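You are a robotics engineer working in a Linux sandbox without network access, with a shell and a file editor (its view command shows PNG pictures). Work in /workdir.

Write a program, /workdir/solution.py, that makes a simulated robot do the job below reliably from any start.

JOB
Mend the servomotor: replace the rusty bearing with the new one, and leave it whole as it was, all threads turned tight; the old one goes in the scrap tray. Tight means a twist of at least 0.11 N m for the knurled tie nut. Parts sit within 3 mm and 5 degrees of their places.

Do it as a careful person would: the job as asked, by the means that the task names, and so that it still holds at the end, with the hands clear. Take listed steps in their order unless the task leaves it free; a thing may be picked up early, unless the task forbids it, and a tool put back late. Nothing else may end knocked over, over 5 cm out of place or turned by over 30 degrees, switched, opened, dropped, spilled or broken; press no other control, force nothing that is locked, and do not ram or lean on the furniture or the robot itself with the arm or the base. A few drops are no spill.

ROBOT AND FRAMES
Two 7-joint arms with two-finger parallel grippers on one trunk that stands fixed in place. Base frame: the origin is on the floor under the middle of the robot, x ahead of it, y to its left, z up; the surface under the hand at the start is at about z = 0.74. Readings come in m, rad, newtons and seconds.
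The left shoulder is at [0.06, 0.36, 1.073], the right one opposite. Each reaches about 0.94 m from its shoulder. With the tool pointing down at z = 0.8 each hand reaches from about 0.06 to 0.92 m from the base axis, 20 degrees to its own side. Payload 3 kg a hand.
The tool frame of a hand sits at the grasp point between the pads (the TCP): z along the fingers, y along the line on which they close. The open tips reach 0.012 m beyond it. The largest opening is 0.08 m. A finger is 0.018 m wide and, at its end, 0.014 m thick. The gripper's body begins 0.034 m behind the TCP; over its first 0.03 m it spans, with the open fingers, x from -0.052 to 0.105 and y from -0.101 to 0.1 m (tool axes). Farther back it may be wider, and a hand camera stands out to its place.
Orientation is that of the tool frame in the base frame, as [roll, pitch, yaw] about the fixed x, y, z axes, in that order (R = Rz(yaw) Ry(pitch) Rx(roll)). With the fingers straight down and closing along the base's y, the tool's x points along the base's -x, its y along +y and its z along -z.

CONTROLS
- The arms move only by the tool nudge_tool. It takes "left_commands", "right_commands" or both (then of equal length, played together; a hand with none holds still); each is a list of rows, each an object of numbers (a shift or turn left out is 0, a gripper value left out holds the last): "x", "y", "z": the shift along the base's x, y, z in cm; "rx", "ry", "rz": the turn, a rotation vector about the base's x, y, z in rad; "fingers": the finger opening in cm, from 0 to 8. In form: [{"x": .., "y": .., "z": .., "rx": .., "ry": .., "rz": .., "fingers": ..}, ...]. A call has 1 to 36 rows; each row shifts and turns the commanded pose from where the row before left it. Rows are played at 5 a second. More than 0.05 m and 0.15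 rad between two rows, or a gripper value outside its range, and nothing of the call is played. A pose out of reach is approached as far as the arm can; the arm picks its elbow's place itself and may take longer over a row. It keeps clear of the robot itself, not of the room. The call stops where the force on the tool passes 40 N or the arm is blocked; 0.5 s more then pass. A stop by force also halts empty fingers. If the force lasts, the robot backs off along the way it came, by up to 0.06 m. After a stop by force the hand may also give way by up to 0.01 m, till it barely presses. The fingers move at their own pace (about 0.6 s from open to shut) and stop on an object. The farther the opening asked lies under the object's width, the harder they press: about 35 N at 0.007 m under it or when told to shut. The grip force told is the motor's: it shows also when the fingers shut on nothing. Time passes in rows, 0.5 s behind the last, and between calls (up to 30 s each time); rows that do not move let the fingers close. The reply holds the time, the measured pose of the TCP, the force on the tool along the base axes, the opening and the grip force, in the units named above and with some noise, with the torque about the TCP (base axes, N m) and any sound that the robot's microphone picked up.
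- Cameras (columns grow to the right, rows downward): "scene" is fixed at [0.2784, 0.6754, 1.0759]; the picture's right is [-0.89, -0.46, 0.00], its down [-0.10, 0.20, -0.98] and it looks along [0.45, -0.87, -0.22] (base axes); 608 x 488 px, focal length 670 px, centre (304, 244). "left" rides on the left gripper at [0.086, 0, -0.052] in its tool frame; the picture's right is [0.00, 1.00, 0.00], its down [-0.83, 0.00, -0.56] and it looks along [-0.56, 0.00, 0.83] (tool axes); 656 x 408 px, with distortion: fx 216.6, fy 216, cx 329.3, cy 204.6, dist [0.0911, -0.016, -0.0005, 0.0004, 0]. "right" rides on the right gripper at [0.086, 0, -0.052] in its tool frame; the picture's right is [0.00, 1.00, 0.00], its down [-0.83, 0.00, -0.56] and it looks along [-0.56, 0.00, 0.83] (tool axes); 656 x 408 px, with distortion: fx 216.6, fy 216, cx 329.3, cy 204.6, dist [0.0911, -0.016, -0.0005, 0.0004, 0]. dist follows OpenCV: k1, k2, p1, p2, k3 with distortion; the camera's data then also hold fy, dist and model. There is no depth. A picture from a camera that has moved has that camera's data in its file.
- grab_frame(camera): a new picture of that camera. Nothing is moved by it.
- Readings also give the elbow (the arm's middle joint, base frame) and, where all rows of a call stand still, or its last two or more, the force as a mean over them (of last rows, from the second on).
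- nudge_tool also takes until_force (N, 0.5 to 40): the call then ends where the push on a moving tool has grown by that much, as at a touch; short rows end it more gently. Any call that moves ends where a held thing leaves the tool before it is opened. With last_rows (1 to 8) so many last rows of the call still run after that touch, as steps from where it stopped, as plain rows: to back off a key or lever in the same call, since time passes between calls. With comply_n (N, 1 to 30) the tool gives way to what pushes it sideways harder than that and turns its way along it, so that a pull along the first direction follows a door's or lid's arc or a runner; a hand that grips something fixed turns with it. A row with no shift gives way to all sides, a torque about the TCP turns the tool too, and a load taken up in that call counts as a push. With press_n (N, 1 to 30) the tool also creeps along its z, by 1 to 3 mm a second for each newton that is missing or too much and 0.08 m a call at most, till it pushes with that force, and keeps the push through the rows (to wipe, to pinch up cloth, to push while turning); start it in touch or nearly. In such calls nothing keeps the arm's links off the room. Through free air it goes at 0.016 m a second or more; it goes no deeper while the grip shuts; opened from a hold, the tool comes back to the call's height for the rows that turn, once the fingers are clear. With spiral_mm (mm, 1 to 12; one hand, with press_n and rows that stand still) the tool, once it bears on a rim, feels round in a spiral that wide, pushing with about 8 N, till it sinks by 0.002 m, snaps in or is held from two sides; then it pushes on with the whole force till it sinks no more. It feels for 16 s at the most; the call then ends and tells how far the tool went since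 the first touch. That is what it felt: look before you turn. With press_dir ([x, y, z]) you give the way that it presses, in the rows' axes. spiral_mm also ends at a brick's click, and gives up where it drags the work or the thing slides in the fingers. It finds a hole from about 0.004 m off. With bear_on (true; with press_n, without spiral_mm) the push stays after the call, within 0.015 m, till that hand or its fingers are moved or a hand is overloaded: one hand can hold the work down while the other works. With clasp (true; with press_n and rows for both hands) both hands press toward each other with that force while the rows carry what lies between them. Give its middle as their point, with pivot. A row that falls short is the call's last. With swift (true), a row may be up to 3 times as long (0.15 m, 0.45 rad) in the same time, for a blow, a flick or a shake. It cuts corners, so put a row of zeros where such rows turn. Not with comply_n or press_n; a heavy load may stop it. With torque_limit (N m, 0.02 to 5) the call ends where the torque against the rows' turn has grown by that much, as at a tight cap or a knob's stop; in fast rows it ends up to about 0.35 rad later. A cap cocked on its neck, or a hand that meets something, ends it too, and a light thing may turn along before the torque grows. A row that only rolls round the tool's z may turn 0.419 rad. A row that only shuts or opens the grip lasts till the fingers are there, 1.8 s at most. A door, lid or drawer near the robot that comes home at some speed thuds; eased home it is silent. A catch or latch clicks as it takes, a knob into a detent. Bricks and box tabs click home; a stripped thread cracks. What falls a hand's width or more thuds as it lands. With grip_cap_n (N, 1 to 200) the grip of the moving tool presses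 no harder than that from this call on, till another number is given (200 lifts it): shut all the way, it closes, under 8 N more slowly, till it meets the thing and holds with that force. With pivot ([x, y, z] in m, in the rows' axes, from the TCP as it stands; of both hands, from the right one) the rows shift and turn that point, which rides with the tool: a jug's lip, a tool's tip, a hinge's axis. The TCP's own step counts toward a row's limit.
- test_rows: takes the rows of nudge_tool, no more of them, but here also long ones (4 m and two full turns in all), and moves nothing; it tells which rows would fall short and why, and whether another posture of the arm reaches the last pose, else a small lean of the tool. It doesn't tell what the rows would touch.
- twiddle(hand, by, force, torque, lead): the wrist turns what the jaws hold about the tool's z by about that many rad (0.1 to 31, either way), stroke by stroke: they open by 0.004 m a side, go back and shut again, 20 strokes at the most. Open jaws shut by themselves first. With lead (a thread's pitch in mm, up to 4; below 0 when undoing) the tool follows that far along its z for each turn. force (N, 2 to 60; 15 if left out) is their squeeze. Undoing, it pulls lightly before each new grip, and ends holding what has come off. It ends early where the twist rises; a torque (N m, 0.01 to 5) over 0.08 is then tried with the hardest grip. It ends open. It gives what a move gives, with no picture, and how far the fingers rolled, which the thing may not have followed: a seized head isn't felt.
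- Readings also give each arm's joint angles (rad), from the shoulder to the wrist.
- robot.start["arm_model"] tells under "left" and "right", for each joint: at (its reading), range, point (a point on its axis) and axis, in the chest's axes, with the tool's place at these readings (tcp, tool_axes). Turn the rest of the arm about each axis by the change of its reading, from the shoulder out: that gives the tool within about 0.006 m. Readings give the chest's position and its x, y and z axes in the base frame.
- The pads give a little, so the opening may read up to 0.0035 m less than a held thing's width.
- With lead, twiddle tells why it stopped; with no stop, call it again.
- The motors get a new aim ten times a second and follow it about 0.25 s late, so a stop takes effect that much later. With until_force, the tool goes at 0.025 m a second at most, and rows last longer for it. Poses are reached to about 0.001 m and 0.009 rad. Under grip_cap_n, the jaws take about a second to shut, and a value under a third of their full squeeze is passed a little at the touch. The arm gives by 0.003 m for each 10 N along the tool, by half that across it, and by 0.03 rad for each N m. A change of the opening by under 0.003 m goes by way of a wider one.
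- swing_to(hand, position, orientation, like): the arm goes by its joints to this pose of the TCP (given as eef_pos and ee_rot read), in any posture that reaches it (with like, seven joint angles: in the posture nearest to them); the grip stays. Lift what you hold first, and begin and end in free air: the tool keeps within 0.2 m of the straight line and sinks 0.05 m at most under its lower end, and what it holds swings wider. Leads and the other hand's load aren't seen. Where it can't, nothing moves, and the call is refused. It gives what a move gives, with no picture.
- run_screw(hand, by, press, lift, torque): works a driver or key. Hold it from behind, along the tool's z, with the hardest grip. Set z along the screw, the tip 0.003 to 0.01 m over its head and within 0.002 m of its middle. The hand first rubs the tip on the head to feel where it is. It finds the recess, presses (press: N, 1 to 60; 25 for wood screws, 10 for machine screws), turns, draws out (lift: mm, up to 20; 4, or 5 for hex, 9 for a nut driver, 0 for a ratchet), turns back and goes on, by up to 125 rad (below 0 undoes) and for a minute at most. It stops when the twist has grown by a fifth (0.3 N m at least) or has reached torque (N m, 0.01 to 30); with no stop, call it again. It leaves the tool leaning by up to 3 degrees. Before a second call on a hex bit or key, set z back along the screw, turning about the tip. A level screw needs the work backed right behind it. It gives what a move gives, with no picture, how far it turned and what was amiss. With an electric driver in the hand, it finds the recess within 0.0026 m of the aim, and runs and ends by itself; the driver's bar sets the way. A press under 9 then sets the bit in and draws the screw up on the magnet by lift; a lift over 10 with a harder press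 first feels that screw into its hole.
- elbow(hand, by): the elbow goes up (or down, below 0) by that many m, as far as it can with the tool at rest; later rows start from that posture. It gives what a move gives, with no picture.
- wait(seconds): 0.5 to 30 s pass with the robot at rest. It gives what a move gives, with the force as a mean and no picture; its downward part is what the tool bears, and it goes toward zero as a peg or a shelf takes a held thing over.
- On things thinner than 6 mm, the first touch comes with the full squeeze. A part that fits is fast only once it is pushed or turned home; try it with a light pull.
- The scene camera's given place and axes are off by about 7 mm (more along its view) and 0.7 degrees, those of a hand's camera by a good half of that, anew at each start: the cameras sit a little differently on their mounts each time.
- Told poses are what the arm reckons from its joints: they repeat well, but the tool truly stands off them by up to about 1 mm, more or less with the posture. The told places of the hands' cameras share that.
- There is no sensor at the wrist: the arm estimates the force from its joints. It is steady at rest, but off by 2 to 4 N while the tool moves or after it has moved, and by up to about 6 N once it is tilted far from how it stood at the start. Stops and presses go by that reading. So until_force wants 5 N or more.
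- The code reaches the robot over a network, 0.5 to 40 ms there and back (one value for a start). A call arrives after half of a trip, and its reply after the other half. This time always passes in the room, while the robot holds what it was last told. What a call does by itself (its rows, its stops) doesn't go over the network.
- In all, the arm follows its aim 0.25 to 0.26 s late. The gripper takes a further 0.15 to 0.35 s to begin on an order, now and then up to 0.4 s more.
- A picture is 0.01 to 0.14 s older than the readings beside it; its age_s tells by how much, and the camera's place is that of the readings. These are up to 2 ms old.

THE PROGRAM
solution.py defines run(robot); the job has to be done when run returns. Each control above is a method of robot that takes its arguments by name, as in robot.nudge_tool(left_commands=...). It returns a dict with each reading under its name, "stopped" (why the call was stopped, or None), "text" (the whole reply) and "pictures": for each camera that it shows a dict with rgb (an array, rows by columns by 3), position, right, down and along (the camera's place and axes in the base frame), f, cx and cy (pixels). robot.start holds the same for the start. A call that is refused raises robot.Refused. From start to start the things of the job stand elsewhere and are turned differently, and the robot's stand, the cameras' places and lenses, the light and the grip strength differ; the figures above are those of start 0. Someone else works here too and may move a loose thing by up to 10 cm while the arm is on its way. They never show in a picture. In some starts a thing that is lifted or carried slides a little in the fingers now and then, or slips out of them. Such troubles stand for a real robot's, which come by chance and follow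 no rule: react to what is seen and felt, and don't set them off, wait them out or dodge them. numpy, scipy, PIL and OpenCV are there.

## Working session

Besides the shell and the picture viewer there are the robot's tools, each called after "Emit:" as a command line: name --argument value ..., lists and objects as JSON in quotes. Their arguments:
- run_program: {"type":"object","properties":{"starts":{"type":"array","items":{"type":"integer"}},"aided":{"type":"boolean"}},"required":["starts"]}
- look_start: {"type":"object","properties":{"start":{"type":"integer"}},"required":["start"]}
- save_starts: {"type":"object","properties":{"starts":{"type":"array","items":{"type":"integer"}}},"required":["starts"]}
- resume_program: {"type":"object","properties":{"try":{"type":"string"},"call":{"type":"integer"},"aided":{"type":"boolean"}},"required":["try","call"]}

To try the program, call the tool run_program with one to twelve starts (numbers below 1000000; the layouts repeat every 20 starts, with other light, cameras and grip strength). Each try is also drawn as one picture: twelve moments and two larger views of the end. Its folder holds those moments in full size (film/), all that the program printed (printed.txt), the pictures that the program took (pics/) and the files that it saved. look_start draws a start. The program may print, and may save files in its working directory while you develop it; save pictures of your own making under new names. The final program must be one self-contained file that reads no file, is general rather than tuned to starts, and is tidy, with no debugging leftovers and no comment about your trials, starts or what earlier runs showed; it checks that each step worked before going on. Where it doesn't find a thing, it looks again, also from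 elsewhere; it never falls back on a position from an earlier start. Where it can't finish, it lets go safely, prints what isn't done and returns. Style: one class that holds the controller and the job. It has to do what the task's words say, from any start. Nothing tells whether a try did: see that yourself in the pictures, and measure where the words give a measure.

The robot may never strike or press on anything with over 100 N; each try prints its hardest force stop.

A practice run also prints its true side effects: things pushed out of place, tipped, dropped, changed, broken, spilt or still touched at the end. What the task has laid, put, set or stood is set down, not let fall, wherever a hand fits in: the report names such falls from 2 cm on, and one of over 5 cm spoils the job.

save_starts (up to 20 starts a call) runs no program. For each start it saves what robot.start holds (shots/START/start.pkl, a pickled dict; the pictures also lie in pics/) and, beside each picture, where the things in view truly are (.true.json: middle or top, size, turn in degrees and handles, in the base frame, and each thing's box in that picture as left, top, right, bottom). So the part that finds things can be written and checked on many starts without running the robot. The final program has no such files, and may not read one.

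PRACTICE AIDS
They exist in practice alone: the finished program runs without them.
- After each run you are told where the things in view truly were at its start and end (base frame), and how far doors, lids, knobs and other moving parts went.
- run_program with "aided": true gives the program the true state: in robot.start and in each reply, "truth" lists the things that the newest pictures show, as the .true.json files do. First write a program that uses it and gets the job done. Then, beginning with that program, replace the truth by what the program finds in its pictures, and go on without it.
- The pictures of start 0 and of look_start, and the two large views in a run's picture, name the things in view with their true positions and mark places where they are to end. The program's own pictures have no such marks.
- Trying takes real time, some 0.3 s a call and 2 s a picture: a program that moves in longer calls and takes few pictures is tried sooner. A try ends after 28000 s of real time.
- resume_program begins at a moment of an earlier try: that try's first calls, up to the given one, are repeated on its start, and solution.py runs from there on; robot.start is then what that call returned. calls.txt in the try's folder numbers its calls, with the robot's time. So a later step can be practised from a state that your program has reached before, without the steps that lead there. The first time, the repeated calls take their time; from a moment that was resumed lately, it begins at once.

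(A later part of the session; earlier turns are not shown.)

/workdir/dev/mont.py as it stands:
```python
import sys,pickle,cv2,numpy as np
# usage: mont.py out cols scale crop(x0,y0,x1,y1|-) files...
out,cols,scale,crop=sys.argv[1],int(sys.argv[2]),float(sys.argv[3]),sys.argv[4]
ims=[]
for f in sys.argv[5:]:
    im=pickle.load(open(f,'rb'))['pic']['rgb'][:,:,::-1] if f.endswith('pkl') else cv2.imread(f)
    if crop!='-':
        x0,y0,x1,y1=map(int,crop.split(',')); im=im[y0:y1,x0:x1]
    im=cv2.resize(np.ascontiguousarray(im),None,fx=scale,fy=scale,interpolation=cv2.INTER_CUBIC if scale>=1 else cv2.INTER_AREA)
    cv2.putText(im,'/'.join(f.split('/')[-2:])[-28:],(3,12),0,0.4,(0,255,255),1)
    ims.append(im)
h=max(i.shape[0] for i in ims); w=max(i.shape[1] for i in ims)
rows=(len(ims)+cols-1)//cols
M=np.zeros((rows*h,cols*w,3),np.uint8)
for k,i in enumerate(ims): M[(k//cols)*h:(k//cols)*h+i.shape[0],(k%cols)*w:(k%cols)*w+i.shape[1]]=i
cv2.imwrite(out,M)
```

Emit:
run_program --starts '[0,1,2,3,5,6,7,8,9,13,14,19]' --aided true

```text
start 0: the program ran to its end; ended at 715 s after 482 calls; force stops 0; side effects: none; picture: runs/017_start0/film.png
truly, at the start (base frame, m): motor service stand middle [0.671, -0.03, 0.785], turned -88.0 degrees; new bearing middle [0.61, 0.169, 0.758], turned -89.0 degrees; motor front cap middle [0.671, -0.03, 0.813], turned -88.0 degrees; knurled tie nut middle [0.693, -0.006, 0.831], turned -88.0 degrees; knurled tie nut middle [0.648, -0.055, 0.831], turned -88.0 degrees; belt pulley middle [0.671, -0.03, 0.837], turned -88.0 degrees; scrap tray top [0.666, -0.265, 0.744], turned -76.0 degrees; motor parts board middle [0.669, 0.24, 0.75], turned -89.0 degrees; scrap tray middle [0.666, -0.265, 0.752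], turned -76.0 degrees; blue shop towel middle [0.619, 0.482, 0.756], its own corners [[0.639, 0.469, 0.741], [0.676, 0.534, 0.756], [0.671, 0.525, 0.763], [0.545, 0.396, 0.741]], 27% lying open
truly, at the end (base frame, m): motor service stand middle [0.671, -0.03, 0.785], turned -88.0 degrees; motor rotor middle [0.671, -0.03, 0.801], turned -87.0 degrees; motor front cap middle [0.671, -0.03, 0.813], turned -88.0 degrees; knurled tie nut middle [0.693, -0.006, 0.831], turned -118.0 degrees; knurled tie nut middle [0.648, -0.054, 0.831], turned -113.0 degrees; belt pulley middle [0.671, -0.03, 0.837], turned -88.0 degrees; rusty bearing middle [0.667, -0.266, 0.747], turned -120.0 degrees; scrap tray top [0.667, -0.267, 0.744], turned -76.0 degrees; motor parts board middle [0.669, 0.24, 0.75], turned -89.0 degrees; blue shop towel middle [0.619, 0.482, 0.756], its own corners [[0.639, 0.469, 0.741], [0.676, 0.534, 0.756], [0.671, 0.525, 0.763], [0.545, 0.396, 0.741]], 27% lying open; scrap tray middle [0.667, -0.267, 0.752], turned -76.0 degrees
touch 0.8584
grip 35.2
feel 0.8252
 tight True 0.017 [123.0, -104.0, -107.0] -111.0 -118.0 -88.0
 tight True 1.082 [128.0, -94.0, -99.0] -106.0 -113.0 -88.0
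 pressed -0.2 [0.828, 0.846] []
done 714.5

start 1: the program ran to its end; ended at 693 s after 488 calls; force stops 0; side effects: none; picture: runs/017_start1/film.png
truly, at the start (base frame, m): motor service stand middle [0.57, -0.133, 0.785], turned -135.0 degrees; new bearing middle [0.53, 0.121, 0.758], turned -97.0 degrees; motor front cap middle [0.57, -0.133, 0.813], turned -135.0 degrees; knurled tie nut middle [0.603, -0.134, 0.831], turned -135.0 degrees; knurled tie nut middle [0.537, -0.133, 0.831], turned -135.0 degrees; belt pulley middle [0.57, -0.133, 0.837], turned -135.0 degrees; scrap tray top [0.63, -0.347, 0.744], turned -88.0 degrees; motor parts board middle [0.598, 0.183, 0.75], turned -97.0 degrees; scrap tray middle [0.63, -0.347, 0.752], turned -88.0 degrees; blue shop towel middle [0.568, 0.432, 0.756], its own corners [[0.589, 0.42, 0.741], [0.626, 0.485, 0.756], [0.621, 0.475, 0.763], [0.495, 0.346, 0.741]], 27% lying open
truly, at the end (base frame, m): motor service stand middle [0.57, -0.134, 0.785], turned -135.0 degrees; motor rotor middle [0.57, -0.134, 0.801], turned -135.0 degrees; motor front cap middle [0.57, -0.134, 0.813], turned -135.0 degrees; knurled tie nut middle [0.603, -0.134, 0.831], turned -163.0 degrees; knurled tie nut middle [0.536, -0.134, 0.831], turned -166.0 degrees; belt pulley middle [0.57, -0.134, 0.837], turned -136.0 degrees; rusty bearing middle [0.629, -0.347, 0.747], turned -133.0 degrees; scrap tray top [0.63, -0.347, 0.744], turned -88.0 degrees; blue shop towel middle [0.568, 0.432, 0.756], its own corners [[0.589, 0.42, 0.741], [0.626, 0.485, 0.756], [0.621, 0.475, 0.763], [0.495, 0.346, 0.741]], 27% lying open; motor parts board middle [0.598, 0.182, 0.75], turned -97.0 degrees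; scrap tray middle [0.63, -0.347, 0.752], turned -88.0 degrees; yellow duster middle [0.838, 0.443, 0.754], its own corners [[0.74, 0.375, 0.754], [0.746, 0.445, 0.745], [0.947, 0.479, 0.741], [0.85, 0.378, 0.742]], 34% lying open
touch 0.8589
grip 27.6
feel 0.8257
 on new 21.2
STOP spiral stopped in row 3 (left hand): it sank and bears again, or is held from two sides; the commanded pose
 tight True 0.035 [76.0, -148.0, -153.0] -158.0 -162.0 -135.0
 tight True 0.035 [69.0, -151.0, -158.0] -159.0 -166.0 -135.0
 on pulleyb 13.5
STOP spiral stopped in row 3 (left hand): it sank and bears again, or is held from two sides; the commanded pose
 pressed -0.2 [0.828, 0.846] []
done 693.3

start 2: the program ran to its end; ended at 696 s after 485 calls; force stops 0; side effects: none; picture: runs/017_start2/film.png
truly, at the start (base frame, m): motor service stand middle [0.636, -0.041, 0.785], turned -136.0 degrees; new bearing middle [0.527, 0.201, 0.758], turned -91.0 degrees; motor front cap middle [0.636, -0.041, 0.813], turned -136.0 degrees; knurled tie nut middle [0.669, -0.041, 0.831], turned -136.0 degrees; knurled tie nut middle [0.602, -0.04, 0.831], turned -136.0 degrees; belt pulley middle [0.636, -0.041, 0.837], turned -136.0 degrees; scrap tray top [0.628, -0.241, 0.744], turned -127.0 degrees; scrap tray middle [0.628, -0.241, 0.752], turned -127.0 degrees; motor parts board middle [0.587, 0.271, 0.75], turned -91.0 degrees
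truly, at the end (base frame, m): motor service stand middle [0.635, -0.04, 0.785], turned -137.0 degrees; motor rotor middle [0.635, -0.04, 0.801], turned -136.0 degrees; motor front cap middle [0.635, -0.041, 0.813], turned -137.0 degrees; knurled tie nut middle [0.668, -0.041, 0.831], turned -169.0 degrees; knurled tie nut middle [0.601, -0.04, 0.831], turned -167.0 degrees; belt pulley middle [0.635, -0.04, 0.837], turned -145.0 degrees; rusty bearing middle [0.628, -0.241, 0.747], turned -172.0 degrees; scrap tray top [0.627, -0.243, 0.744], turned -126.0 degrees; motor parts board middle [0.587, 0.271, 0.75], turned -91.0 degrees; scrap tray middle [0.627, -0.243, 0.752], turned -126.0 degrees
touch 0.8581
grip 43.5
feel 0.825
 tight True 0.035 [81.0, -152.0, -157.0] -160.0 -168.0 -136.0
 tight True 0.035 [71.0, -149.0, -155.0] -158.0 -167.0 -137.0
SLID pulleyb [  0.5  -0.5 -17.1] 14.9 0
 on pulleyb 13.2
STOP spiral stopped in row 3 (left hand): it sank and bears again, or is held from two sides; the commanded pose
 pressed -0.4 [0.828, 0.846] []
done 695.9

start 3: the program ran to its end; ended at 391 s after 289 calls; force stops 0; side effects: none; picture: runs/017_start3/film.png
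truly, at the start (base frame, m): motor service stand middle [0.528, -0.06, 0.785], turned -71.0 degrees; new bearing middle [0.548, 0.21, 0.758], turned -100.0 degrees; motor front cap middle [0.528, -0.06, 0.813], turned -71.0 degrees; knurled tie nut middle [0.543, -0.03, 0.831], turned -71.0 degrees; knurled tie nut middle [0.514, -0.09, 0.831], turned -71.0 degrees; belt pulley middle [0.528, -0.06, 0.837], turned -71.0 degrees; scrap tray top [0.596, -0.253, 0.744], turned -127.0 degrees; motor parts board middle [0.62, 0.268, 0.75], turned -100.0 degrees; scrap tray middle [0.596, -0.253, 0.752], turned -127.0 degrees; servomotor leaflet middle [0.884, 0.036, 0.873], turned -87.0 degrees
truly, at the end (base frame, m): motor service stand middle [0.528, -0.06, 0.785], turned -71.0 degrees; motor rotor middle [0.528, -0.06, 0.801], turned -71.0 degrees; new bearing middle [0.529, -0.06, 0.809], turned 152.0 degrees; preload spacer middle [0.531, 0.23, 0.752], turned 14.0 degrees; motor front cap middle [0.667, 0.215, 0.76], turned -10.0 degrees; knurled tie nut middle [0.601, 0.308, 0.758], turned -135.0 degrees; knurled tie nut middle [0.655, 0.298, 0.758], turned -129.0 degrees; belt pulley middle [0.585, 0.239, 0.758], turned 35.0 degrees; rusty bearing middle [0.596, -0.253, 0.747], turned -173.0 degrees; scrap tray top [0.595, -0.254, 0.744], turned -127.0 degrees; motor parts board middle [0.62, 0.269, 0.75], turned -100.0 degrees; blue shop towel middle [0.568, 0.532, 0.756], its own corners [[0.589, 0.52, 0.741], [0.626, 0.585, 0.756], [0.621, 0.575, 0.763], [0.495, 0.446, 0.741]], 27% lying open; scrap tray middle [0.595, -0.254, 0.752], turned -127.0 degrees; servomotor leaflet middle [0.884, 0.036, 0.873], turned -87.0 degrees; yellow duster middle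 [0.838, 0.543, 0.754], its own corners [[0.74, 0.475, 0.754], [0.746, 0.545, 0.745], [0.947, 0.579, 0.741], [0.85, 0.478, 0.742]], 34% lying open
touch 0.8593
grip 39.6
feel 0.826
STOP  stopped in row 8 (left hand): the held thing left the tool; the commanded pose is now the measured o
LOST spacerb 381.0
  lies [([0.531, 0.23, 0.752], 0)]
BUMP spacerb [0.5313 0.2301 0.7718]
WIDTH spacerb 0.0
FAILED width

start 5: the program ran to its end; ended at 699 s after 482 calls; force stops 0; side effects: none; picture: runs/017_start5/film.png
truly, at the start (base frame, m): motor service stand middle [0.658, -0.057, 0.785], turned -79.0 degrees; new bearing middle [0.577, 0.175, 0.758], turned -89.0 degrees; motor front cap middle [0.658, -0.057, 0.813], turned -79.0 degrees; knurled tie nut middle [0.676, -0.029, 0.831], turned -79.0 degrees; knurled tie nut middle [0.639, -0.084, 0.831], turned -79.0 degrees; belt pulley middle [0.658, -0.057, 0.837], turned -79.0 degrees; scrap tray top [0.658, -0.231, 0.744], turned -72.0 degrees; motor parts board middle [0.636, 0.246, 0.75], turned -89.0 degrees; scrap tray middle [0.658, -0.231, 0.752], turned -72.0 degrees; blue shop towel middle [0.618, 0.532, 0.756], its own corners [[0.639, 0.52, 0.741], [0.676, 0.585, 0.756], [0.671, 0.575, 0.763], [0.545, 0.446, 0.741]], 27% lying open
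truly, at the end (base frame, m): motor service stand middle [0.658, -0.056, 0.785], turned -79.0 degrees; motor rotor middle [0.658, -0.056, 0.801], turned -79.0 degrees; motor front cap middle [0.658, -0.056, 0.813], turned -80.0 degrees; knurled tie nut middle [0.676, -0.029, 0.831], turned -110.0 degrees; knurled tie nut middle [0.64, -0.084, 0.831], turned -111.0 degrees; belt pulley middle [0.658, -0.056, 0.837], turned -78.0 degrees; rusty bearing middle [0.659, -0.232, 0.747], turned -117.0 degrees; scrap tray top [0.659, -0.232, 0.744], turned -72.0 degrees; motor parts board middle [0.636, 0.246, 0.75], turned -89.0 degrees; blue shop towel middle [0.618, 0.532, 0.756], its own corners [[0.639, 0.52, 0.741], [0.676, 0.585, 0.756], [0.671, 0.575, 0.763], [0.545, 0.446, 0.741]], 27% lying open; scrap tray middle [0.659, -0.232, 0.752], turned -72.0 degrees
touch 0.858
grip 33.7
feel 0.8248
 tight True 0.017 [129.0, -95.0, -100.0] -105.0 -110.0 -78.0
 tight True 0.035 [125.0, -93.0, -99.0] -104.0 -111.0 -79.0
 pressed -0.4 [0.828, 0.846] []
done 698.8

start 6: the program ran to its end; ended at 712 s after 488 calls; force stops 0; side effects: none; picture: runs/017_start6/film.png
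truly, at the start (base frame, m): motor service stand middle [0.607, 0.103, 0.785], turned -49.0 degrees; new bearing middle [0.611, 0.306, 0.758], turned -71.0 degrees; motor front cap middle [0.607, 0.103, 0.813], turned -49.0 degrees; knurled tie nut middle [0.61, 0.136, 0.831], turned -49.0 degrees; knurled tie nut middle [0.605, 0.07, 0.831], turned -49.0 degrees; belt pulley middle [0.607, 0.103, 0.837], turned -49.0 degrees; scrap tray top [0.651, -0.15, 0.744], turned -87.0 degrees; scrap tray middle [0.651, -0.15, 0.752], turned -87.0 degrees; motor parts board middle [0.646, 0.391, 0.75], turned -71.0 degrees
truly, at the end (base frame, m): motor service stand middle [0.607, 0.103, 0.785], turned -49.0 degrees; motor rotor middle [0.607, 0.103, 0.801], turned -49.0 degrees; motor front cap middle [0.607, 0.102, 0.813], turned 41.0 degrees; knurled tie nut middle [0.609, 0.136, 0.831], turned -79.0 degrees; knurled tie nut middle [0.605, 0.069, 0.831], turned -79.0 degrees; belt pulley middle [0.607, 0.103, 0.837], turned -49.0 degrees; rusty bearing middle [0.652, -0.149, 0.747], turned -129.0 degrees; scrap tray top [0.652, -0.148, 0.744], turned -87.0 degrees; motor parts board middle [0.646, 0.391, 0.75], turned -71.0 degrees; scrap tray middle [0.652, -0.148, 0.752], turned -87.0 degrees
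touch 0.8582
grip 32.0
feel 0.825
 tight True 0.017 [-176.0, -60.0, -67.0] -72.0 -79.0 -49.0
 on nut1b 2.4
STOP spiral stopped in row 3 (left hand): it sank and bears again, or is held from two sides; the commanded pose
 tight True 0.035 [158.0, -58.0, -65.0] -69.0 -79.0 -49.0
 on pulleyb 14.4
STOP spiral stopped in row 3 (left hand): it sank and bears again, or is held from two sides; the commanded pose
 pressed -0.6 [0.828, 0.846] []
done 711.9

start 7: the program ran to its end; ended at 706 s after 482 calls; force stops 0; side effects: none; picture: runs/017_start7/film.png
truly, at the start (base frame, m): motor service stand middle [0.574, -0.028, 0.785], turned -21.0 degrees; new bearing middle [0.606, 0.175, 0.758], turned -71.0 degrees; motor front cap middle [0.574, -0.028, 0.813], turned -21.0 degrees; knurled tie nut middle [0.561, 0.003, 0.831], turned -21.0 degrees; knurled tie nut middle [0.588, -0.058, 0.831], turned -21.0 degrees; belt pulley middle [0.574, -0.028, 0.837], turned -21.0 degrees; scrap tray top [0.643, -0.244, 0.744], turned -59.0 degrees; motor parts board middle [0.639, 0.261, 0.75], turned -71.0 degrees; scrap tray middle [0.643, -0.244, 0.752], turned -59.0 degrees; blue shop towel middle [0.619, 0.532, 0.756], its own corners [[0.639, 0.519, 0.741], [0.676, 0.584, 0.756], [0.671, 0.575, 0.763], [0.545, 0.446, 0.741]], 27% lying open; servomotor leaflet middle [0.933, 0.041, 0.873], turned -88.0 degrees
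truly, at the end (base frame, m): motor service stand middle [0.575, -0.027, 0.785], turned -21.0 degrees; motor rotor middle [0.575, -0.027, 0.801], turned -21.0 degrees; motor front cap middle [0.575, -0.027, 0.813], turned 69.0 degrees; knurled tie nut middle [0.561, 0.003, 0.831], turned -45.0 degrees; knurled tie nut middle [0.588, -0.057, 0.831], turned -48.0 degrees; belt pulley middle [0.575, -0.027, 0.837], turned -21.0 degrees; rusty bearing middle [0.644, -0.245, 0.747], turned -105.0 degrees; scrap tray top [0.644, -0.246, 0.744], turned -59.0 degrees; motor parts board middle [0.639, 0.26, 0.75], turned -70.0 degrees; scrap tray middle [0.644, -0.246, 0.752], turned -59.0 degrees
touch 0.8587
grip 42.6
feel 0.8256
 tight True 0.035 [-169.0, -31.0, -37.0] -34.0 -45.0 -21.0
 tight True 0.035 [-177.0, -34.0, -38.0] -36.0 -48.0 -21.0
 pressed 0.1 [0.828, 0.846] []
done 706.0

start 8: the program ran to its end; ended at 698 s after 482 calls; force stops 0; side effects: none; picture: runs/017_start8/film.png
truly, at the start (base frame, m): motor service stand middle [0.672, -0.086, 0.785], turned -105.0 degrees; new bearing middle [0.606, 0.132, 0.758], turned -78.0 degrees; motor front cap middle [0.672, -0.086, 0.813], turned -105.0 degrees; knurled tie nut middle [0.701, -0.069, 0.831], turned -105.0 degrees; knurled tie nut middle [0.643, -0.103, 0.831], turned -105.0 degrees; belt pulley middle [0.672, -0.086, 0.837], turned -105.0 degrees; scrap tray top [0.667, -0.307, 0.744], turned -96.0 degrees; motor parts board middle [0.65, 0.213, 0.75], turned -78.0 degrees; blue shop towel middle [0.618, 0.482, 0.756], its own corners [[0.639, 0.47, 0.741], [0.676, 0.535, 0.756], [0.671, 0.525, 0.763], [0.545, 0.396, 0.741]], 27% lying open; scrap tray middle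 [0.667, -0.307, 0.752], turned -96.0 degrees; servomotor leaflet middle [0.926, -0.007, 0.873], turned -94.0 degrees; yellow duster middle [0.888, 0.493, 0.754], its own corners [[0.79, 0.425, 0.754], [0.796, 0.495, 0.745], [0.997, 0.529, 0.741], [0.9, 0.428, 0.742]], 34% lying open
truly, at the end (base frame, m): motor service stand middle [0.672, -0.086, 0.785], turned -105.0 degrees; motor rotor middle [0.672, -0.086, 0.801], turned -105.0 degrees; motor front cap middle [0.672, -0.086, 0.813], turned -106.0 degrees; knurled tie nut middle [0.7, -0.069, 0.831], turned -129.0 degrees; knurled tie nut middle [0.643, -0.102, 0.831], turned -126.0 degrees; belt pulley middle [0.672, -0.086, 0.837], turned -105.0 degrees; rusty bearing middle [0.668, -0.308, 0.747], turned -140.0 degrees; scrap tray top [0.667, -0.308, 0.744], turned -96.0 degrees; motor parts board middle [0.65, 0.213, 0.75], turned -78.0 degrees; blue shop towel middle [0.618, 0.482, 0.756], its own corners [[0.639, 0.47, 0.741], [0.676, 0.535, 0.756], [0.671, 0.525, 0.763], [0.545, 0.396, 0.741]], 27% lying open; scrap tray middle [0.667, -0.308, 0.752], turned -96.0 degrees
touch 0.8584
grip 22.7
feel 0.8251
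 tight True 0.297 [102.0, -120.0, -123.0] -126.0 -129.0 -105.0
 tight True 0.035 [103.0, -116.0, -120.0] -122.0 -126.0 -105.0
 pressed 0.3 [0.828, 0.846] []
done 697.5

start 9: the program ran to its end; ended at 379 s after 276 calls; force stops 0; side effects: none; picture: runs/017_start9/film.png
truly, at the start (base frame, m): motor service stand middle [0.56, -0.025, 0.785], turned -86.0 degrees; new bearing middle [0.525, 0.247, 0.758], turned -111.0 degrees; motor front cap middle [0.56, -0.025, 0.813], turned -86.0 degrees; knurled tie nut middle [0.582, 0.0, 0.831], turned -86.0 degrees; knurled tie nut middle [0.538, -0.05, 0.831], turned -86.0 degrees; belt pulley middle [0.56, -0.025, 0.837], turned -86.0 degrees; scrap tray top [0.595, -0.229, 0.744], turned -117.0 degrees; scrap tray middle [0.595, -0.229, 0.752], turned -117.0 degrees; motor parts board middle [0.606, 0.292, 0.75], turned -111.0 degrees; servomotor leaflet middle [0.892, -0.003, 0.873], turned -92.0 degrees
truly, at the end (base frame, m): motor service stand middle [0.56, -0.025, 0.785], turned -86.0 degrees; motor rotor middle [0.56, -0.025, 0.801], turned -86.0 degrees; new bearing middle [0.56, -0.025, 0.809], turned -41.0 degrees; preload spacer middle [0.6, 0.367, 0.752], turned -157.0 degrees; motor front cap middle [0.642, 0.23, 0.76], turned -111.0 degrees; knurled tie nut middle [0.594, 0.333, 0.758], turned -159.0 degrees; knurled tie nut middle [0.645, 0.314, 0.758], turned -156.0 degrees; belt pulley middle [0.565, 0.271, 0.758], turned -156.0 degrees; rusty bearing middle [0.596, -0.229, 0.747], turned -170.0 degrees; scrap tray top [0.595, -0.229, 0.744], turned -117.0 degrees; motor parts board middle [0.606, 0.291, 0.75], turned -111.0 degrees; blue shop towel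 middle [0.569, 0.532, 0.756], its own corners [[0.589, 0.519, 0.741], [0.626, 0.584, 0.756], [0.621, 0.575, 0.763], [0.495, 0.446, 0.741]], 27% lying open; yellow duster middle [0.838, 0.543, 0.754], its own corners [[0.74, 0.475, 0.754], [0.747, 0.545, 0.745], [0.947, 0.579, 0.741], [0.85, 0.478, 0.742]], 34% lying open; scrap tray middle [0.595, -0.229, 0.752], turned -117.0 degrees
touch 0.8581
grip 45.1
SLID nut1 [ -1.5   0.5 -14.4] 16.0 1
feel 0.8248
SLID old [  0.1  -0.2 -16.4] 11.6 4
ELSEWHERE spacerb [0.522 0.323 0.749] [0.6   0.367 0.749]
BUMP spacerb [0.6004 0.3674 0.7795]
WIDTH spacerb 0.0
FAILED width

start 13: the program ran to its end; ended at 700 s after 485 calls; force stops 0; side effects: none; picture: runs/017_start13/film.png
truly, at the start (base frame, m): motor service stand middle [0.572, -0.114, 0.785], turned -58.0 degrees; new bearing middle [0.649, 0.115, 0.758], turned -85.0 degrees; motor front cap middle [0.572, -0.114, 0.813], turned -58.0 degrees; knurled tie nut middle [0.579, -0.081, 0.831], turned -58.0 degrees; knurled tie nut middle [0.564, -0.146, 0.831], turned -58.0 degrees; belt pulley middle [0.572, -0.114, 0.837], turned -58.0 degrees; scrap tray top [0.787, -0.112, 0.744], turned 175.0 degrees; motor parts board middle [0.703, 0.19, 0.75], turned -85.0 degrees; blue shop towel middle [0.669, 0.432, 0.756], its own corners [[0.689, 0.419, 0.741], [0.726, 0.484, 0.756], [0.721, 0.475, 0.763], [0.595, 0.346, 0.741]], 27% lying open; scrap tray middle [0.787, -0.112, 0.752], turned 175.0 degrees
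truly, at the end (base frame, m): motor service stand middle [0.571, -0.114, 0.785], turned -58.0 degrees; motor rotor middle [0.571, -0.114, 0.801], turned -59.0 degrees; motor front cap middle [0.571, -0.114, 0.813], turned -58.0 degrees; knurled tie nut middle [0.579, -0.081, 0.831], turned -81.0 degrees; knurled tie nut middle [0.564, -0.146, 0.831], turned -78.0 degrees; belt pulley middle [0.571, -0.114, 0.837], turned -58.0 degrees; rusty bearing middle [0.787, -0.113, 0.747], turned -50.0 degrees; scrap tray top [0.788, -0.112, 0.744], turned 175.0 degrees; blue shop towel middle [0.669, 0.432, 0.756], its own corners [[0.689, 0.419, 0.741], [0.726, 0.484, 0.756], [0.721, 0.475, 0.763], [0.595, 0.346, 0.741]], 27% lying open; motor parts board middle [0.703, 0.19, 0.75], turned -85.0 degrees
touch 0.8587
grip 22.1
feel 0.8255
 tight True 0.035 [165.0, -73.0, -77.0] -78.0 -81.0 -58.0
 tight True 0.035 [160.0, -69.0, -72.0] -74.0 -78.0 -58.0
 on pulleyb 14.9
STOP spiral stopped in row 3 (left hand): it sank and bears again, or is held from two sides; the commanded pose
 pressed 0.3 [0.828, 0.846] []
done 699.7

start 14: the program ran to its end; ended at 691 s after 481 calls; force stops 0; side effects: none; picture: runs/017_start14/film.png
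truly, at the start (base frame, m): motor service stand middle [0.578, 0.083, 0.785], turned -113.0 degrees; new bearing middle [0.62, 0.239, 0.758], turned -79.0 degrees; motor front cap middle [0.578, 0.083, 0.813], turned -113.0 degrees; knurled tie nut middle [0.609, 0.095, 0.831], turned -113.0 degrees; knurled tie nut middle [0.547, 0.07, 0.831], turned -113.0 degrees; belt pulley middle [0.578, 0.083, 0.837], turned -113.0 degrees; scrap tray top [0.665, -0.211, 0.744], turned -69.0 degrees; scrap tray middle [0.665, -0.211, 0.752], turned -69.0 degrees; motor parts board middle [0.666, 0.319, 0.75], turned -79.0 degrees
truly, at the end (base frame, m): motor service stand middle [0.577, 0.083, 0.785], turned -113.0 degrees; motor rotor middle [0.577, 0.083, 0.801], turned -113.0 degrees; motor front cap middle [0.578, 0.083, 0.813], turned -113.0 degrees; knurled tie nut middle [0.608, 0.096, 0.831], turned -139.0 degrees; knurled tie nut middle [0.546, 0.07, 0.831], turned -159.0 degrees; belt pulley middle [0.577, 0.083, 0.837], turned -113.0 degrees; rusty bearing middle [0.664, -0.209, 0.747], turned -114.0 degrees; scrap tray top [0.665, -0.211, 0.744], turned -69.0 degrees; motor parts board middle [0.666, 0.319, 0.75], turned -79.0 degrees; blue shop towel middle [0.619, 0.582, 0.756], its own corners [[0.639, 0.569, 0.741], [0.676, 0.634, 0.756], [0.671, 0.625, 0.763], [0.545, 0.496, 0.741]], 27% lying open; scrap tray middle [0.665, -0.211, 0.752], turned -69.0 degrees
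touch 0.859
grip 38.4
feel 0.8262
SLID spacer [ -1.    0.3 -15.2] 13.2 0
 tight True 0.035 [112.0, -121.0, -131.0] -127.0 -139.0 -113.0
 tight True 0.035 [130.0, -136.0, -143.0] -151.0 -159.0 -113.0
 pressed 0.1 [0.828, 0.846] []
done 691.5

start 19: the program ran to its end; ended at 704 s after 482 calls; force stops 0; side effects: none; picture: runs/017_start19/film.png
truly, at the start (base frame, m): motor service stand middle [0.487, 0.087, 0.785], turned -63.0 degrees; new bearing middle [0.55, 0.262, 0.758], turned -86.0 degrees; motor front cap middle [0.487, 0.087, 0.813], turned -63.0 degrees; knurled tie nut middle [0.497, 0.119, 0.831], turned -63.0 degrees; knurled tie nut middle [0.476, 0.056, 0.831], turned -63.0 degrees; belt pulley middle [0.487, 0.087, 0.837], turned -63.0 degrees; scrap tray top [0.603, -0.209, 0.744], turned -67.0 degrees; scrap tray middle [0.603, -0.209, 0.752], turned -67.0 degrees; motor parts board middle [0.605, 0.336, 0.75], turned -86.0 degrees; blue shop towel middle [0.568, 0.582, 0.756], its own corners [[0.589, 0.57, 0.741], [0.626, 0.635, 0.756], [0.621, 0.625, 0.763], [0.495, 0.496, 0.741]], 27% lying open; servomotor leaflet middle [0.875, 0.075, 0.873], turned -101.0 degrees
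truly, at the end (base frame, m): motor service stand middle [0.486, 0.088, 0.785], turned -63.0 degrees; motor rotor middle [0.486, 0.088, 0.801], turned -63.0 degrees; motor front cap middle [0.487, 0.088, 0.813], turned -63.0 degrees; knurled tie nut middle [0.497, 0.119, 0.831], turned -94.0 degrees; knurled tie nut middle [0.476, 0.056, 0.831], turned -112.0 degrees; belt pulley middle [0.486, 0.088, 0.837], turned -63.0 degrees; rusty bearing middle [0.604, -0.21, 0.747], turned -111.0 degrees; scrap tray top [0.604, -0.21, 0.744], turned -67.0 degrees; motor parts board middle [0.605, 0.336, 0.75], turned -86.0 degrees; scrap tray middle [0.604, -0.21, 0.752], turned -67.0 degrees; blue shop towel middle [0.568, 0.582, 0.756], its own corners [[0.589, 0.57, 0.741], [0.626, 0.635, 0.756], [0.621, 0.625, 0.763], [0.495, 0.496, 0.741]], 27% lying open
touch 0.8583
grip 39.1
feel 0.8253
 tight True 0.035 [147.0, -78.0, -85.0] -81.0 -94.0 -63.0
 on nut1b 1.6
 tight True 0.017 [139.0, -92.0, -97.0] -94.0 -112.0 -63.0
 pressed -0.2 [0.828, 0.846] []
done 703.9
```

```bash
cd /workdir; grep -h -o "heard[^']*" runs/017_*/log.txt | sort | uniq -c; f(){ cut -c1-260 | sed 's/nudge //; s/{} //'; }; grep -B14 -A12 'LOST' runs/017_start3/log.txt | f; echo; grep -B12 -A6 ELSEWHERE runs/017_start9/log.txt | f; for s in 2 9 14; do echo == $s; grep -B9 'SLID' runs/017_start$s/log.txt | grep -E 'T |inhand|LOOK|w=' | f | cut -c1-150; done
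```

```text
     12 heard: pop
     10 heard: snap
      1 heard: thud
 t=370.0 p=[530.9 283.1 796.9] e=[-0.5 -0.5 -0.6] yaw=-10.1 tilt=[-0. -0.] F=[1.2, 0.3, 1.7] Mz=0.09 w=0.0296 g=0.1 q7=0.028  
LOOK v49_pick_spacerb
 t=370.8 p=[531.9 285.  784.7] e=[-0.1  0.   0.2] yaw=-10.0 tilt=[-0.  -0.1] F=[-0.3, -1.6, 1.1] Mz=0.04 w=0.0296 g=0.0 q7=0.028  
down {'until_force': 10} t=372.3 p=[532.4 285.1 762.8] e=[0.4 0.1 0.3] yaw=-10.0 tilt=[-0.  -0.1] F=[0.7, 0.4, 0.7] Mz=-0.01 w=0.0296 g=0.1 q7=0.033  
grip {'grip_cap_n': 200} t=373.4 p=[531.6 285.  762.7] e=[-0.4  0.   0.2] yaw=-10.0 tilt=[-0.  -0.1] F=[0.3, -0.6, 1.6] Mz=0.02 w=0.0143 g=40.3 q7=0.035  
lift t=374.7 p=[532.1 284.6 774.5] e=[ 0.1 -0.4  0. ] yaw=-10.0 tilt=[-0.  -0.1] F=[0.7, -1.5, -0.3] Mz=-0.05 w=0.0143 g=39.8 q7=0.031  
lift t=376.0 p=[532.1 284.5 812.2] e=[ 0.1 -0.5 -0.3] yaw=-10.0 tilt=[-0.  -0.1] F=[0.6, -1.6, -0.1] Mz=-0.06 w=0.0143 g=40.0 q7=0.021  
 t=377.1 p=[531.7 284.9 884.4] e=[-0.3 -0.1 -0.6] yaw=-10.0 tilt=[-0. -0.] F=[0.7, -0.1, -0.2] Mz=0.09 w=0.0143 g=40.2 q7=-0.005  
LOOK v50_held_spacerb
      T preload spacer [0.532, 0.285, 0.874] 35.0 0 [0.871, 0.877]
 t=379.1 p=[530.3 135.2 885.1] e=[2.300e+00 1.952e+02 1.000e-01] yaw=-56.5 tilt=[-0.2  0.2] F=[0.4, -1.0, 0.5] Mz=-0.06 w=0.0 g=30.9 q7=-0.464 stopped in row 8 (left hand): the held thing left the tool; the commanded pose is now the measured one ['hea
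## STOP  stopped in row 8 (left hand): the held thing left the tool; the commanded pose is now the measured o
 t=381.0 p=[527.4 -58.8 869.3] e=[-0.6  1.2 -0.4] yaw=-56.2 tilt=[ 0.  -0.1] F=[0.5, -0.2, 0.2] Mz=0.03 w=0.0 g=31.1 q7=-0.112  
LOOK v51_over_spacerb
## LOST spacerb 381.0
 t=383.6 p=[549.5 -59.1 999.8] e=[-0.5  0.3 -0.2] yaw=0.3 tilt=[0.2 0.1] F=[0.5, -0.1, -1.1] Mz=0.07 w=0.08 g=0.0 q7=0.757  
LOOK v52_lost_spacerb
      T preload spacer [0.531, 0.23, 0.752] 15.0 0 [0.749, 0.755]
LOOK v53_lostscene_spacerb
LOOK v54_lost_spacerb
##   lies [([0.531, 0.23, 0.752], 0)]
 t=385.8 p=[531.3 229.6 884.5] e=[ 0.3 -0.4 -0.5] yaw=15.2 tilt=[ 0.1 -0.2] F=[-0.3, -0.6, 1.8] Mz=0.05 w=0.0296 g=0.0 q7=0.527  
 t=387.3 p=[531.5 229.5 797.2] e=[ 0.5 -0.5 -0.3] yaw=15.2 tilt=[0.1 0.1] F=[-0.2, -0.5, 1.5] Mz=0.02 w=0.0296 g=0.2 q7=0.529  
LOOK v55_pick_spacerb
 t=388.0 p=[531.3 229.6 783.8] e=[ 0.3 -0.4 -0.7] yaw=15.2 tilt=[-0.  0.] F=[-0.1, 0.6, 1.4] Mz=-0.01 w=0.0296 g=0.0 q7=0.527  
down {'until_force': 10} t=389.4 p=[531.3 230.1 771.8] e=[0.3 0.1 9.3] yaw=15.2 tilt=[ 0.1 -0.1] F=[0.8, -0.3, 2.0] Mz=0.07 w=0.0296 g=0.1 q7=0.525 stopped in row 5 (left hand): the force on the tool changed by as much as was asked; the commanded pose no
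## BUMP spacerb [0.5313 0.2301 0.7718]

 t=360.8 p=[560.2 -24.6 858.2] e=[0.2 0.4 0.2] yaw=48.6 tilt=[-0.2 -0.1] F=[-1.1, -1.7, 1.6] Mz=-0.05 w=0.0205 g=44.9 q7=1.499  
on {'until_force': 7} t=364.7 p=[560.3 -25.  814.7] e=[0.3 0.  4.7] yaw=48.6 tilt=[-0.2 -0.1] F=[0.5, -2.0, 2.0] Mz=-0.04 w=0.0205 g=44.7 q7=1.499 stopped in row 16 (left hand): the force on the tool changed by as much as was asked; the commanded pose no
 on new -0.3
grip t=365.8 p=[560.3 -25.  814.8] e=[0.3 0.  0.1] yaw=48.6 tilt=[-0.2 -0.1] F=[0.6, -1.9, 2.5] Mz=-0.05 w=0.0355 g=0.0 q7=1.499  
 t=367.2 p=[559.6 -24.5 850.1] e=[-0.4  0.5  0.4] yaw=48.6 tilt=[-0.  -0.1] F=[-1.2, -2.3, 1.4] Mz=-0.14 w=0.0355 g=0.0 q7=1.499  
LOOK v48_put_new
      T new bearing [0.56, -0.025, 0.809] -41.0 0 [0.806, 0.813]
 t=367.9 p=[559.9 -24.3 884.1] e=[ 0.1  0.5 -0.9] yaw=48.6 tilt=[-0.1 -0.1] F=[-1.6, 1.0, -0.4] Mz=-0.01 w=0.0355 g=0.0 q7=1.499  
 t=370.2 p=[522.3 323.9 885.3] e=[0.3 0.6 0.3] yaw=-21.7 tilt=[-0.3 -0.2] F=[0.2, -1.0, -0.7] Mz=-0.11 w=0.0295 g=0.0 q7=-0.312  
 t=371.8 p=[522.7 323.3 797.2] e=[ 0.7  0.  -0.3] yaw=-21.4 tilt=[-0.3 -0.1] F=[-1.6, -0.3, 0.7] Mz=-0.08 w=0.0295 g=0.1 q7=-0.316  
LOOK v49_pick_spacerb
      T preload spacer [0.6, 0.367, 0.752] -157.0 0 [0.749, 0.755]
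## ELSEWHERE spacerb [0.522 0.323 0.749] [0.6   0.367 0.749]
 t=372.9 p=[522.  323.4 884.7] e=[-0.3  0.1 -0.3] yaw=-21.4 tilt=[-0.  -0.1] F=[-1.5, -0.3, 1.7] Mz=-0.09 w=0.0295 g=0.1 q7=-0.3  
 t=374.1 p=[600.1 367.5 884.6] e=[ 0.1  0.5 -0.4] yaw=-21.4 tilt=[-0.2 -0.1] F=[0.7, 0.5, 0.9] Mz=-0.02 w=0.0295 g=0.1 q7=-0.41  
 t=375.6 p=[600.1 367.  797.1] e=[ 0.1  0.  -0.4] yaw=-21.4 tilt=[-0.2 -0.1] F=[-0.5, 0.7, 1.7] Mz=-0.09 w=0.0295 g=0.1 q7=-0.422  
LOOK v50_pick_spacerb
 t=376.4 p=[600.2 367.  785.1] e=[0.2 0.  0.6] yaw=-21.3 tilt=[-0.2 -0.2] F=[-2.2, -0.6, 1.1] Mz=-0.06 w=0.0295 g=0.1 q7=-0.422  
down {'until_force': 10} t=377.6 p=[600.4 367.4 779.5] e=[ 0.4  0.4 17. ] yaw=-21.4 tilt=[-0.2 -0.3] F=[-2.2, 0.0, 0.9] Mz=-0.01 w=0.0295 g=0.1 q7=-0.426 stopped in row 4 (left hand): the force on the tool changed by as much as was asked; the commanded p
== 2
lift t=672.4 p=[555.7 236.1 814.3] e=[-0.3  0.1  0.3] yaw=-1.3 tilt=[ 0.2 -0.2] F=[-1.1, 1.1, 0.6] Mz=-0.04 w=0.0187 g=44.3 q7=0.22  
 t=673.5 p=[555.8 235.7 884.8] e=[-0.2 -0.3 -0.2] yaw=-1.2 tilt=[0.  0.1] F=[1.0, 2.9, 0.0] Mz=-0.04 w=0.0187 g=44.1 q7=0.229  
LOOK v74_held_pulleyb
      T belt pulley [0.556, 0.235, 0.879] -136.0 0 [0.87, 0.888]
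 t=675.6 p=[635.3 -40.9 885.3] e=[ 0.3 -0.9  0.3] yaw=-2.0 tilt=[-0.2  0.1] F=[0.1, 3.2, 0.0] Mz=-0.01 w=0.0187 g=44.3 q7=0.616  
 t=676.8 p=[635.5 -40.5 871.1] e=[ 0.5 -0.5  0.2] yaw=-2.0 tilt=[-0.2 -0. ] F=[-0.4, 1.7, -0.6] Mz=0.13 w=0.0187 g=43.8 q7=0.616  
LOOK v75_over_pulleyb
      T belt pulley [0.636, -0.041, 0.863] -146.0 0 [0.854, 0.872]
   inhand [  0.5  -0.5 -17.1] was 14.9 tilt 0
== 9
LOOK v30_held_nut1
      T knurled tie nut [0.594, 0.334, 0.758] -159.0 0 [0.749, 0.768]
      T knurled tie nut [0.537, -0.05, 0.88] -134.0 1 [0.871, 0.89]
 t=268.3 p=[645.6 312.9 884.9] e=[-1.  -0.  -0.1] yaw=-20.8 tilt=[-0.   0.2] F=[-1.3, -0.3, 1.2] Mz=0.03 w=0.0156 g=45.4 q7=-0.281  
 t=269.8 p=[645.5 312.5 794.4] e=[-1.1 -0.4 -0.6] yaw=-21.2 tilt=[0.1 0.2] F=[-1.2, -0.5, 0.4] Mz=-0.11 w=0.0156 g=45.1 q7=-0.286  
LOOK v31_over_nut1
      T knurled tie nut [0.594, 0.334, 0.758] -159.0 0 [0.749, 0.768]
      T knurled tie nut [0.644, 0.313, 0.79] -156.0 1 [0.78, 0.799]
   inhand [ -1.5   0.5 -14.4] was 16.0 tilt 1
lift t=333.2 p=[559.6 -24.5 866.9] e=[-0.4 -0.5 -0.6] yaw=48.8 tilt=[0.1 0. ] F=[1.5, 0.4, -0.3] Mz=-0.02 w=0.0206 g=45.1 q7=-0.154  
 t=334.1 p=[560.  -24.4 885.2] e=[ 0.  -0.4  0.2] yaw=48.8 tilt=[0.1 0. ] F=[0.9, -0.4, -0.4] Mz=-0.08 w=0.0206 g=44.6 q7=-0.162  
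LOOK v42_held_old
      T rusty bearing [0.56, -0.025, 0.877] -85.0 1 [0.873, 0.881]
 t=336.7 p=[ 594.6 -228.6  885.5] e=[-0.4  0.4  0.5] yaw=-26.9 tilt=[ 0.1 -0.1] F=[0.5, 0.2, -0.3] Mz=-0.13 w=0.0204 g=45.2 q7=0.698  
 t=338.2 p=[ 594.9 -228.8  785.4] e=[-0.1  0.2 -0.2] yaw=-27.3 tilt=[-0.1 -0.2] F=[1.3, -0.1, 0.5] Mz=0.01 w=0.0204 g=44.7 q7=0.691  
LOOK v43_over_old
      T rusty bearing [0.595, -0.229, 0.773] -170.0 4 [0.769, 0.778]
   inhand [  0.1  -0.2 -16.4] was 11.6 tilt 4
== 14
 t=305.0 p=[577.8  83.3 884.7] e=[-0.2  0.3 -0.3] yaw=21.8 tilt=[-0.  0.] F=[-1.8, 0.1, -3.4] Mz=-0.06 w=0.0144 g=38.3 q7=0.871  
LOOK v38_held_spacer
      T preload spacer [0.577, 0.083, 0.874] -113.0 0 [0.871, 0.878]
      T rusty bearing [0.578, 0.083, 0.809] -114.0 0 [0.806, 0.813]
 t=306.7 p=[577.9 301.9 884.3] e=[ 0.2  0.1 -0.7] yaw=10.8 tilt=[ 0. -0.] F=[0.4, -0.7, -1.4] Mz=-0.13 w=0.0144 g=37.7 q7=0.276  
 t=308.3 p=[578.  301.7 792.2] e=[ 0.3 -0.1 -0. ] yaw=10.9 tilt=[ 0. -0.] F=[-0.2, -0.4, -0.9] Mz=-0.13 w=0.0144 g=37.9 q7=0.257  
LOOK v39_over_spacer
      T preload spacer [0.577, 0.302, 0.78] -124.0 0 [0.777, 0.783]
   inhand [ -1.    0.3 -15.2] was 13.2 tilt 0
```

```bash
cd /workdir; cat > dev/geo.py <<'E'
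import numpy as np, cv2, pickle
def load(f):
    d=pickle.load(open(f,'rb'))
    if 'png' in d['pic']: d['pic']['rgb']=cv2.imdecode(d['pic'].pop('png'),1)
    return d
def proj(pic,P):
    P=np.asarray(P,float); d=P-np.array(pic['position'])
    x=d@np.array(pic['right']); y=d@np.array(pic['down']); z=d@np.array(pic['along'])
    x=x/z;y=y/z
    if 'dist' in pic:
        k1,k2,p1,p2,k3=pic['dist']; r2=x*x+y*y; g=1+k1*r2+k2*r2**2+k3*r2**3
        x,y=x*g+2*p1*x*y+p2*(r2+2*x*x), y*g+p1*(r2+2*y*y)+2*p2*x*y
    return np.stack([pic['cx']+pic['f']*x, pic['cy']+pic.get('fy',pic['f'])*y],-1)
E
sed -i "s/im=pickle.load(open(f,'rb'))\['pic'\]/im=load(f)['pic']/; s/^import sys,pickle,cv2,numpy as np/import sys,pickle,cv2,numpy as np\nfrom geo import load/" dev/mont.py
ls runs/017_start0/*.pkl | xargs -n1 basename | tr '\n' ' '; R=runs/017_start5; python dev/mont.py /tmp/v/a.png 4 1.5 170,100,490,360 $R/v*_{pick,held,over}_spacer.pkl $R/v*_put_spacer.pkl $R/v*_{pick,held,over,put}_old.pkl $R/v*_{pick,held,over,put}_new.pkl
```

```text
v00_survey.pkl v01_survey.pkl v02_survey.pkl v03_cal.pkl v04_cal.pkl v05_cal.pkl v06_cal.pkl v07_cal.pkl v08_board.pkl v09_tray.pkl v10_cal.pkl v11_cal.pkl v12_cal.pkl v13_cal.pkl v14_cal.pkl v15_pick_pulley.pkl v16_held_pulley.pkl v17_over_pulley.pkl v18_put_pulley.pkl v19_pick_nut0.pkl v20_pick_nut0.pkl v21_turned_nut0.pkl v22_turned_nut0.pkl v23_held_nut0.pkl v24_over_nut0.pkl v25_put_nut0.pkl v26_pick_nut1.pkl v27_pick_nut1.pkl v28_turned_nut1.pkl v29_turned_nut1.pkl v30_held_nut1.pkl v31_over_nut1.pkl v32_put_nut1.pkl v33_pick_cap.pkl v34_held_cap.pkl v35_over_cap.pkl v36_put_cap.pkl v37_pick_spacer.pkl v38_held_spacer.pkl v39_over_spacer.pkl v40_put_spacer.pkl v41_pick_old.pkl v42_held_old.pkl v43_over_old.pkl v44_put_old.pkl v45_pick_new.pkl v46_held_new.pkl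 v47_over_new.pkl v48_put_new.pkl v49_pick_spacerb.pkl v50_held_spacerb.pkl v51_over_spacerb.pkl v52_put_spacerb.pkl v53_pick_capb.pkl v54_held_capb.pkl v55_over_capb.pkl v56_put_capb.pkl v57_pick_nut0b.pkl v58_held_nut0b.pkl v59_over_nut0b.pkl v60_turned_nut0.pkl v61_turned_nut0.pkl v62_tight_nut0.pkl v63_tight_nut0.pkl v64_put_nut0.pkl v65_pick_nut1b.pkl v66_held_nut1b.pkl v67_over_nut1b.pkl v68_turned_nut1.pkl v69_turned_nut1.pkl v70_tight_nut1.pkl v71_tight_nut1.pkl v72_put_nut1.pkl v73_pick_pulleyb.pkl v74_held_pulleyb.pkl v75_over_pulleyb.pkl v76_on_pulley.pkl v77_pressed_pulley.pkl v78_put_pulleyb.pkl v79_end.pkl 
```

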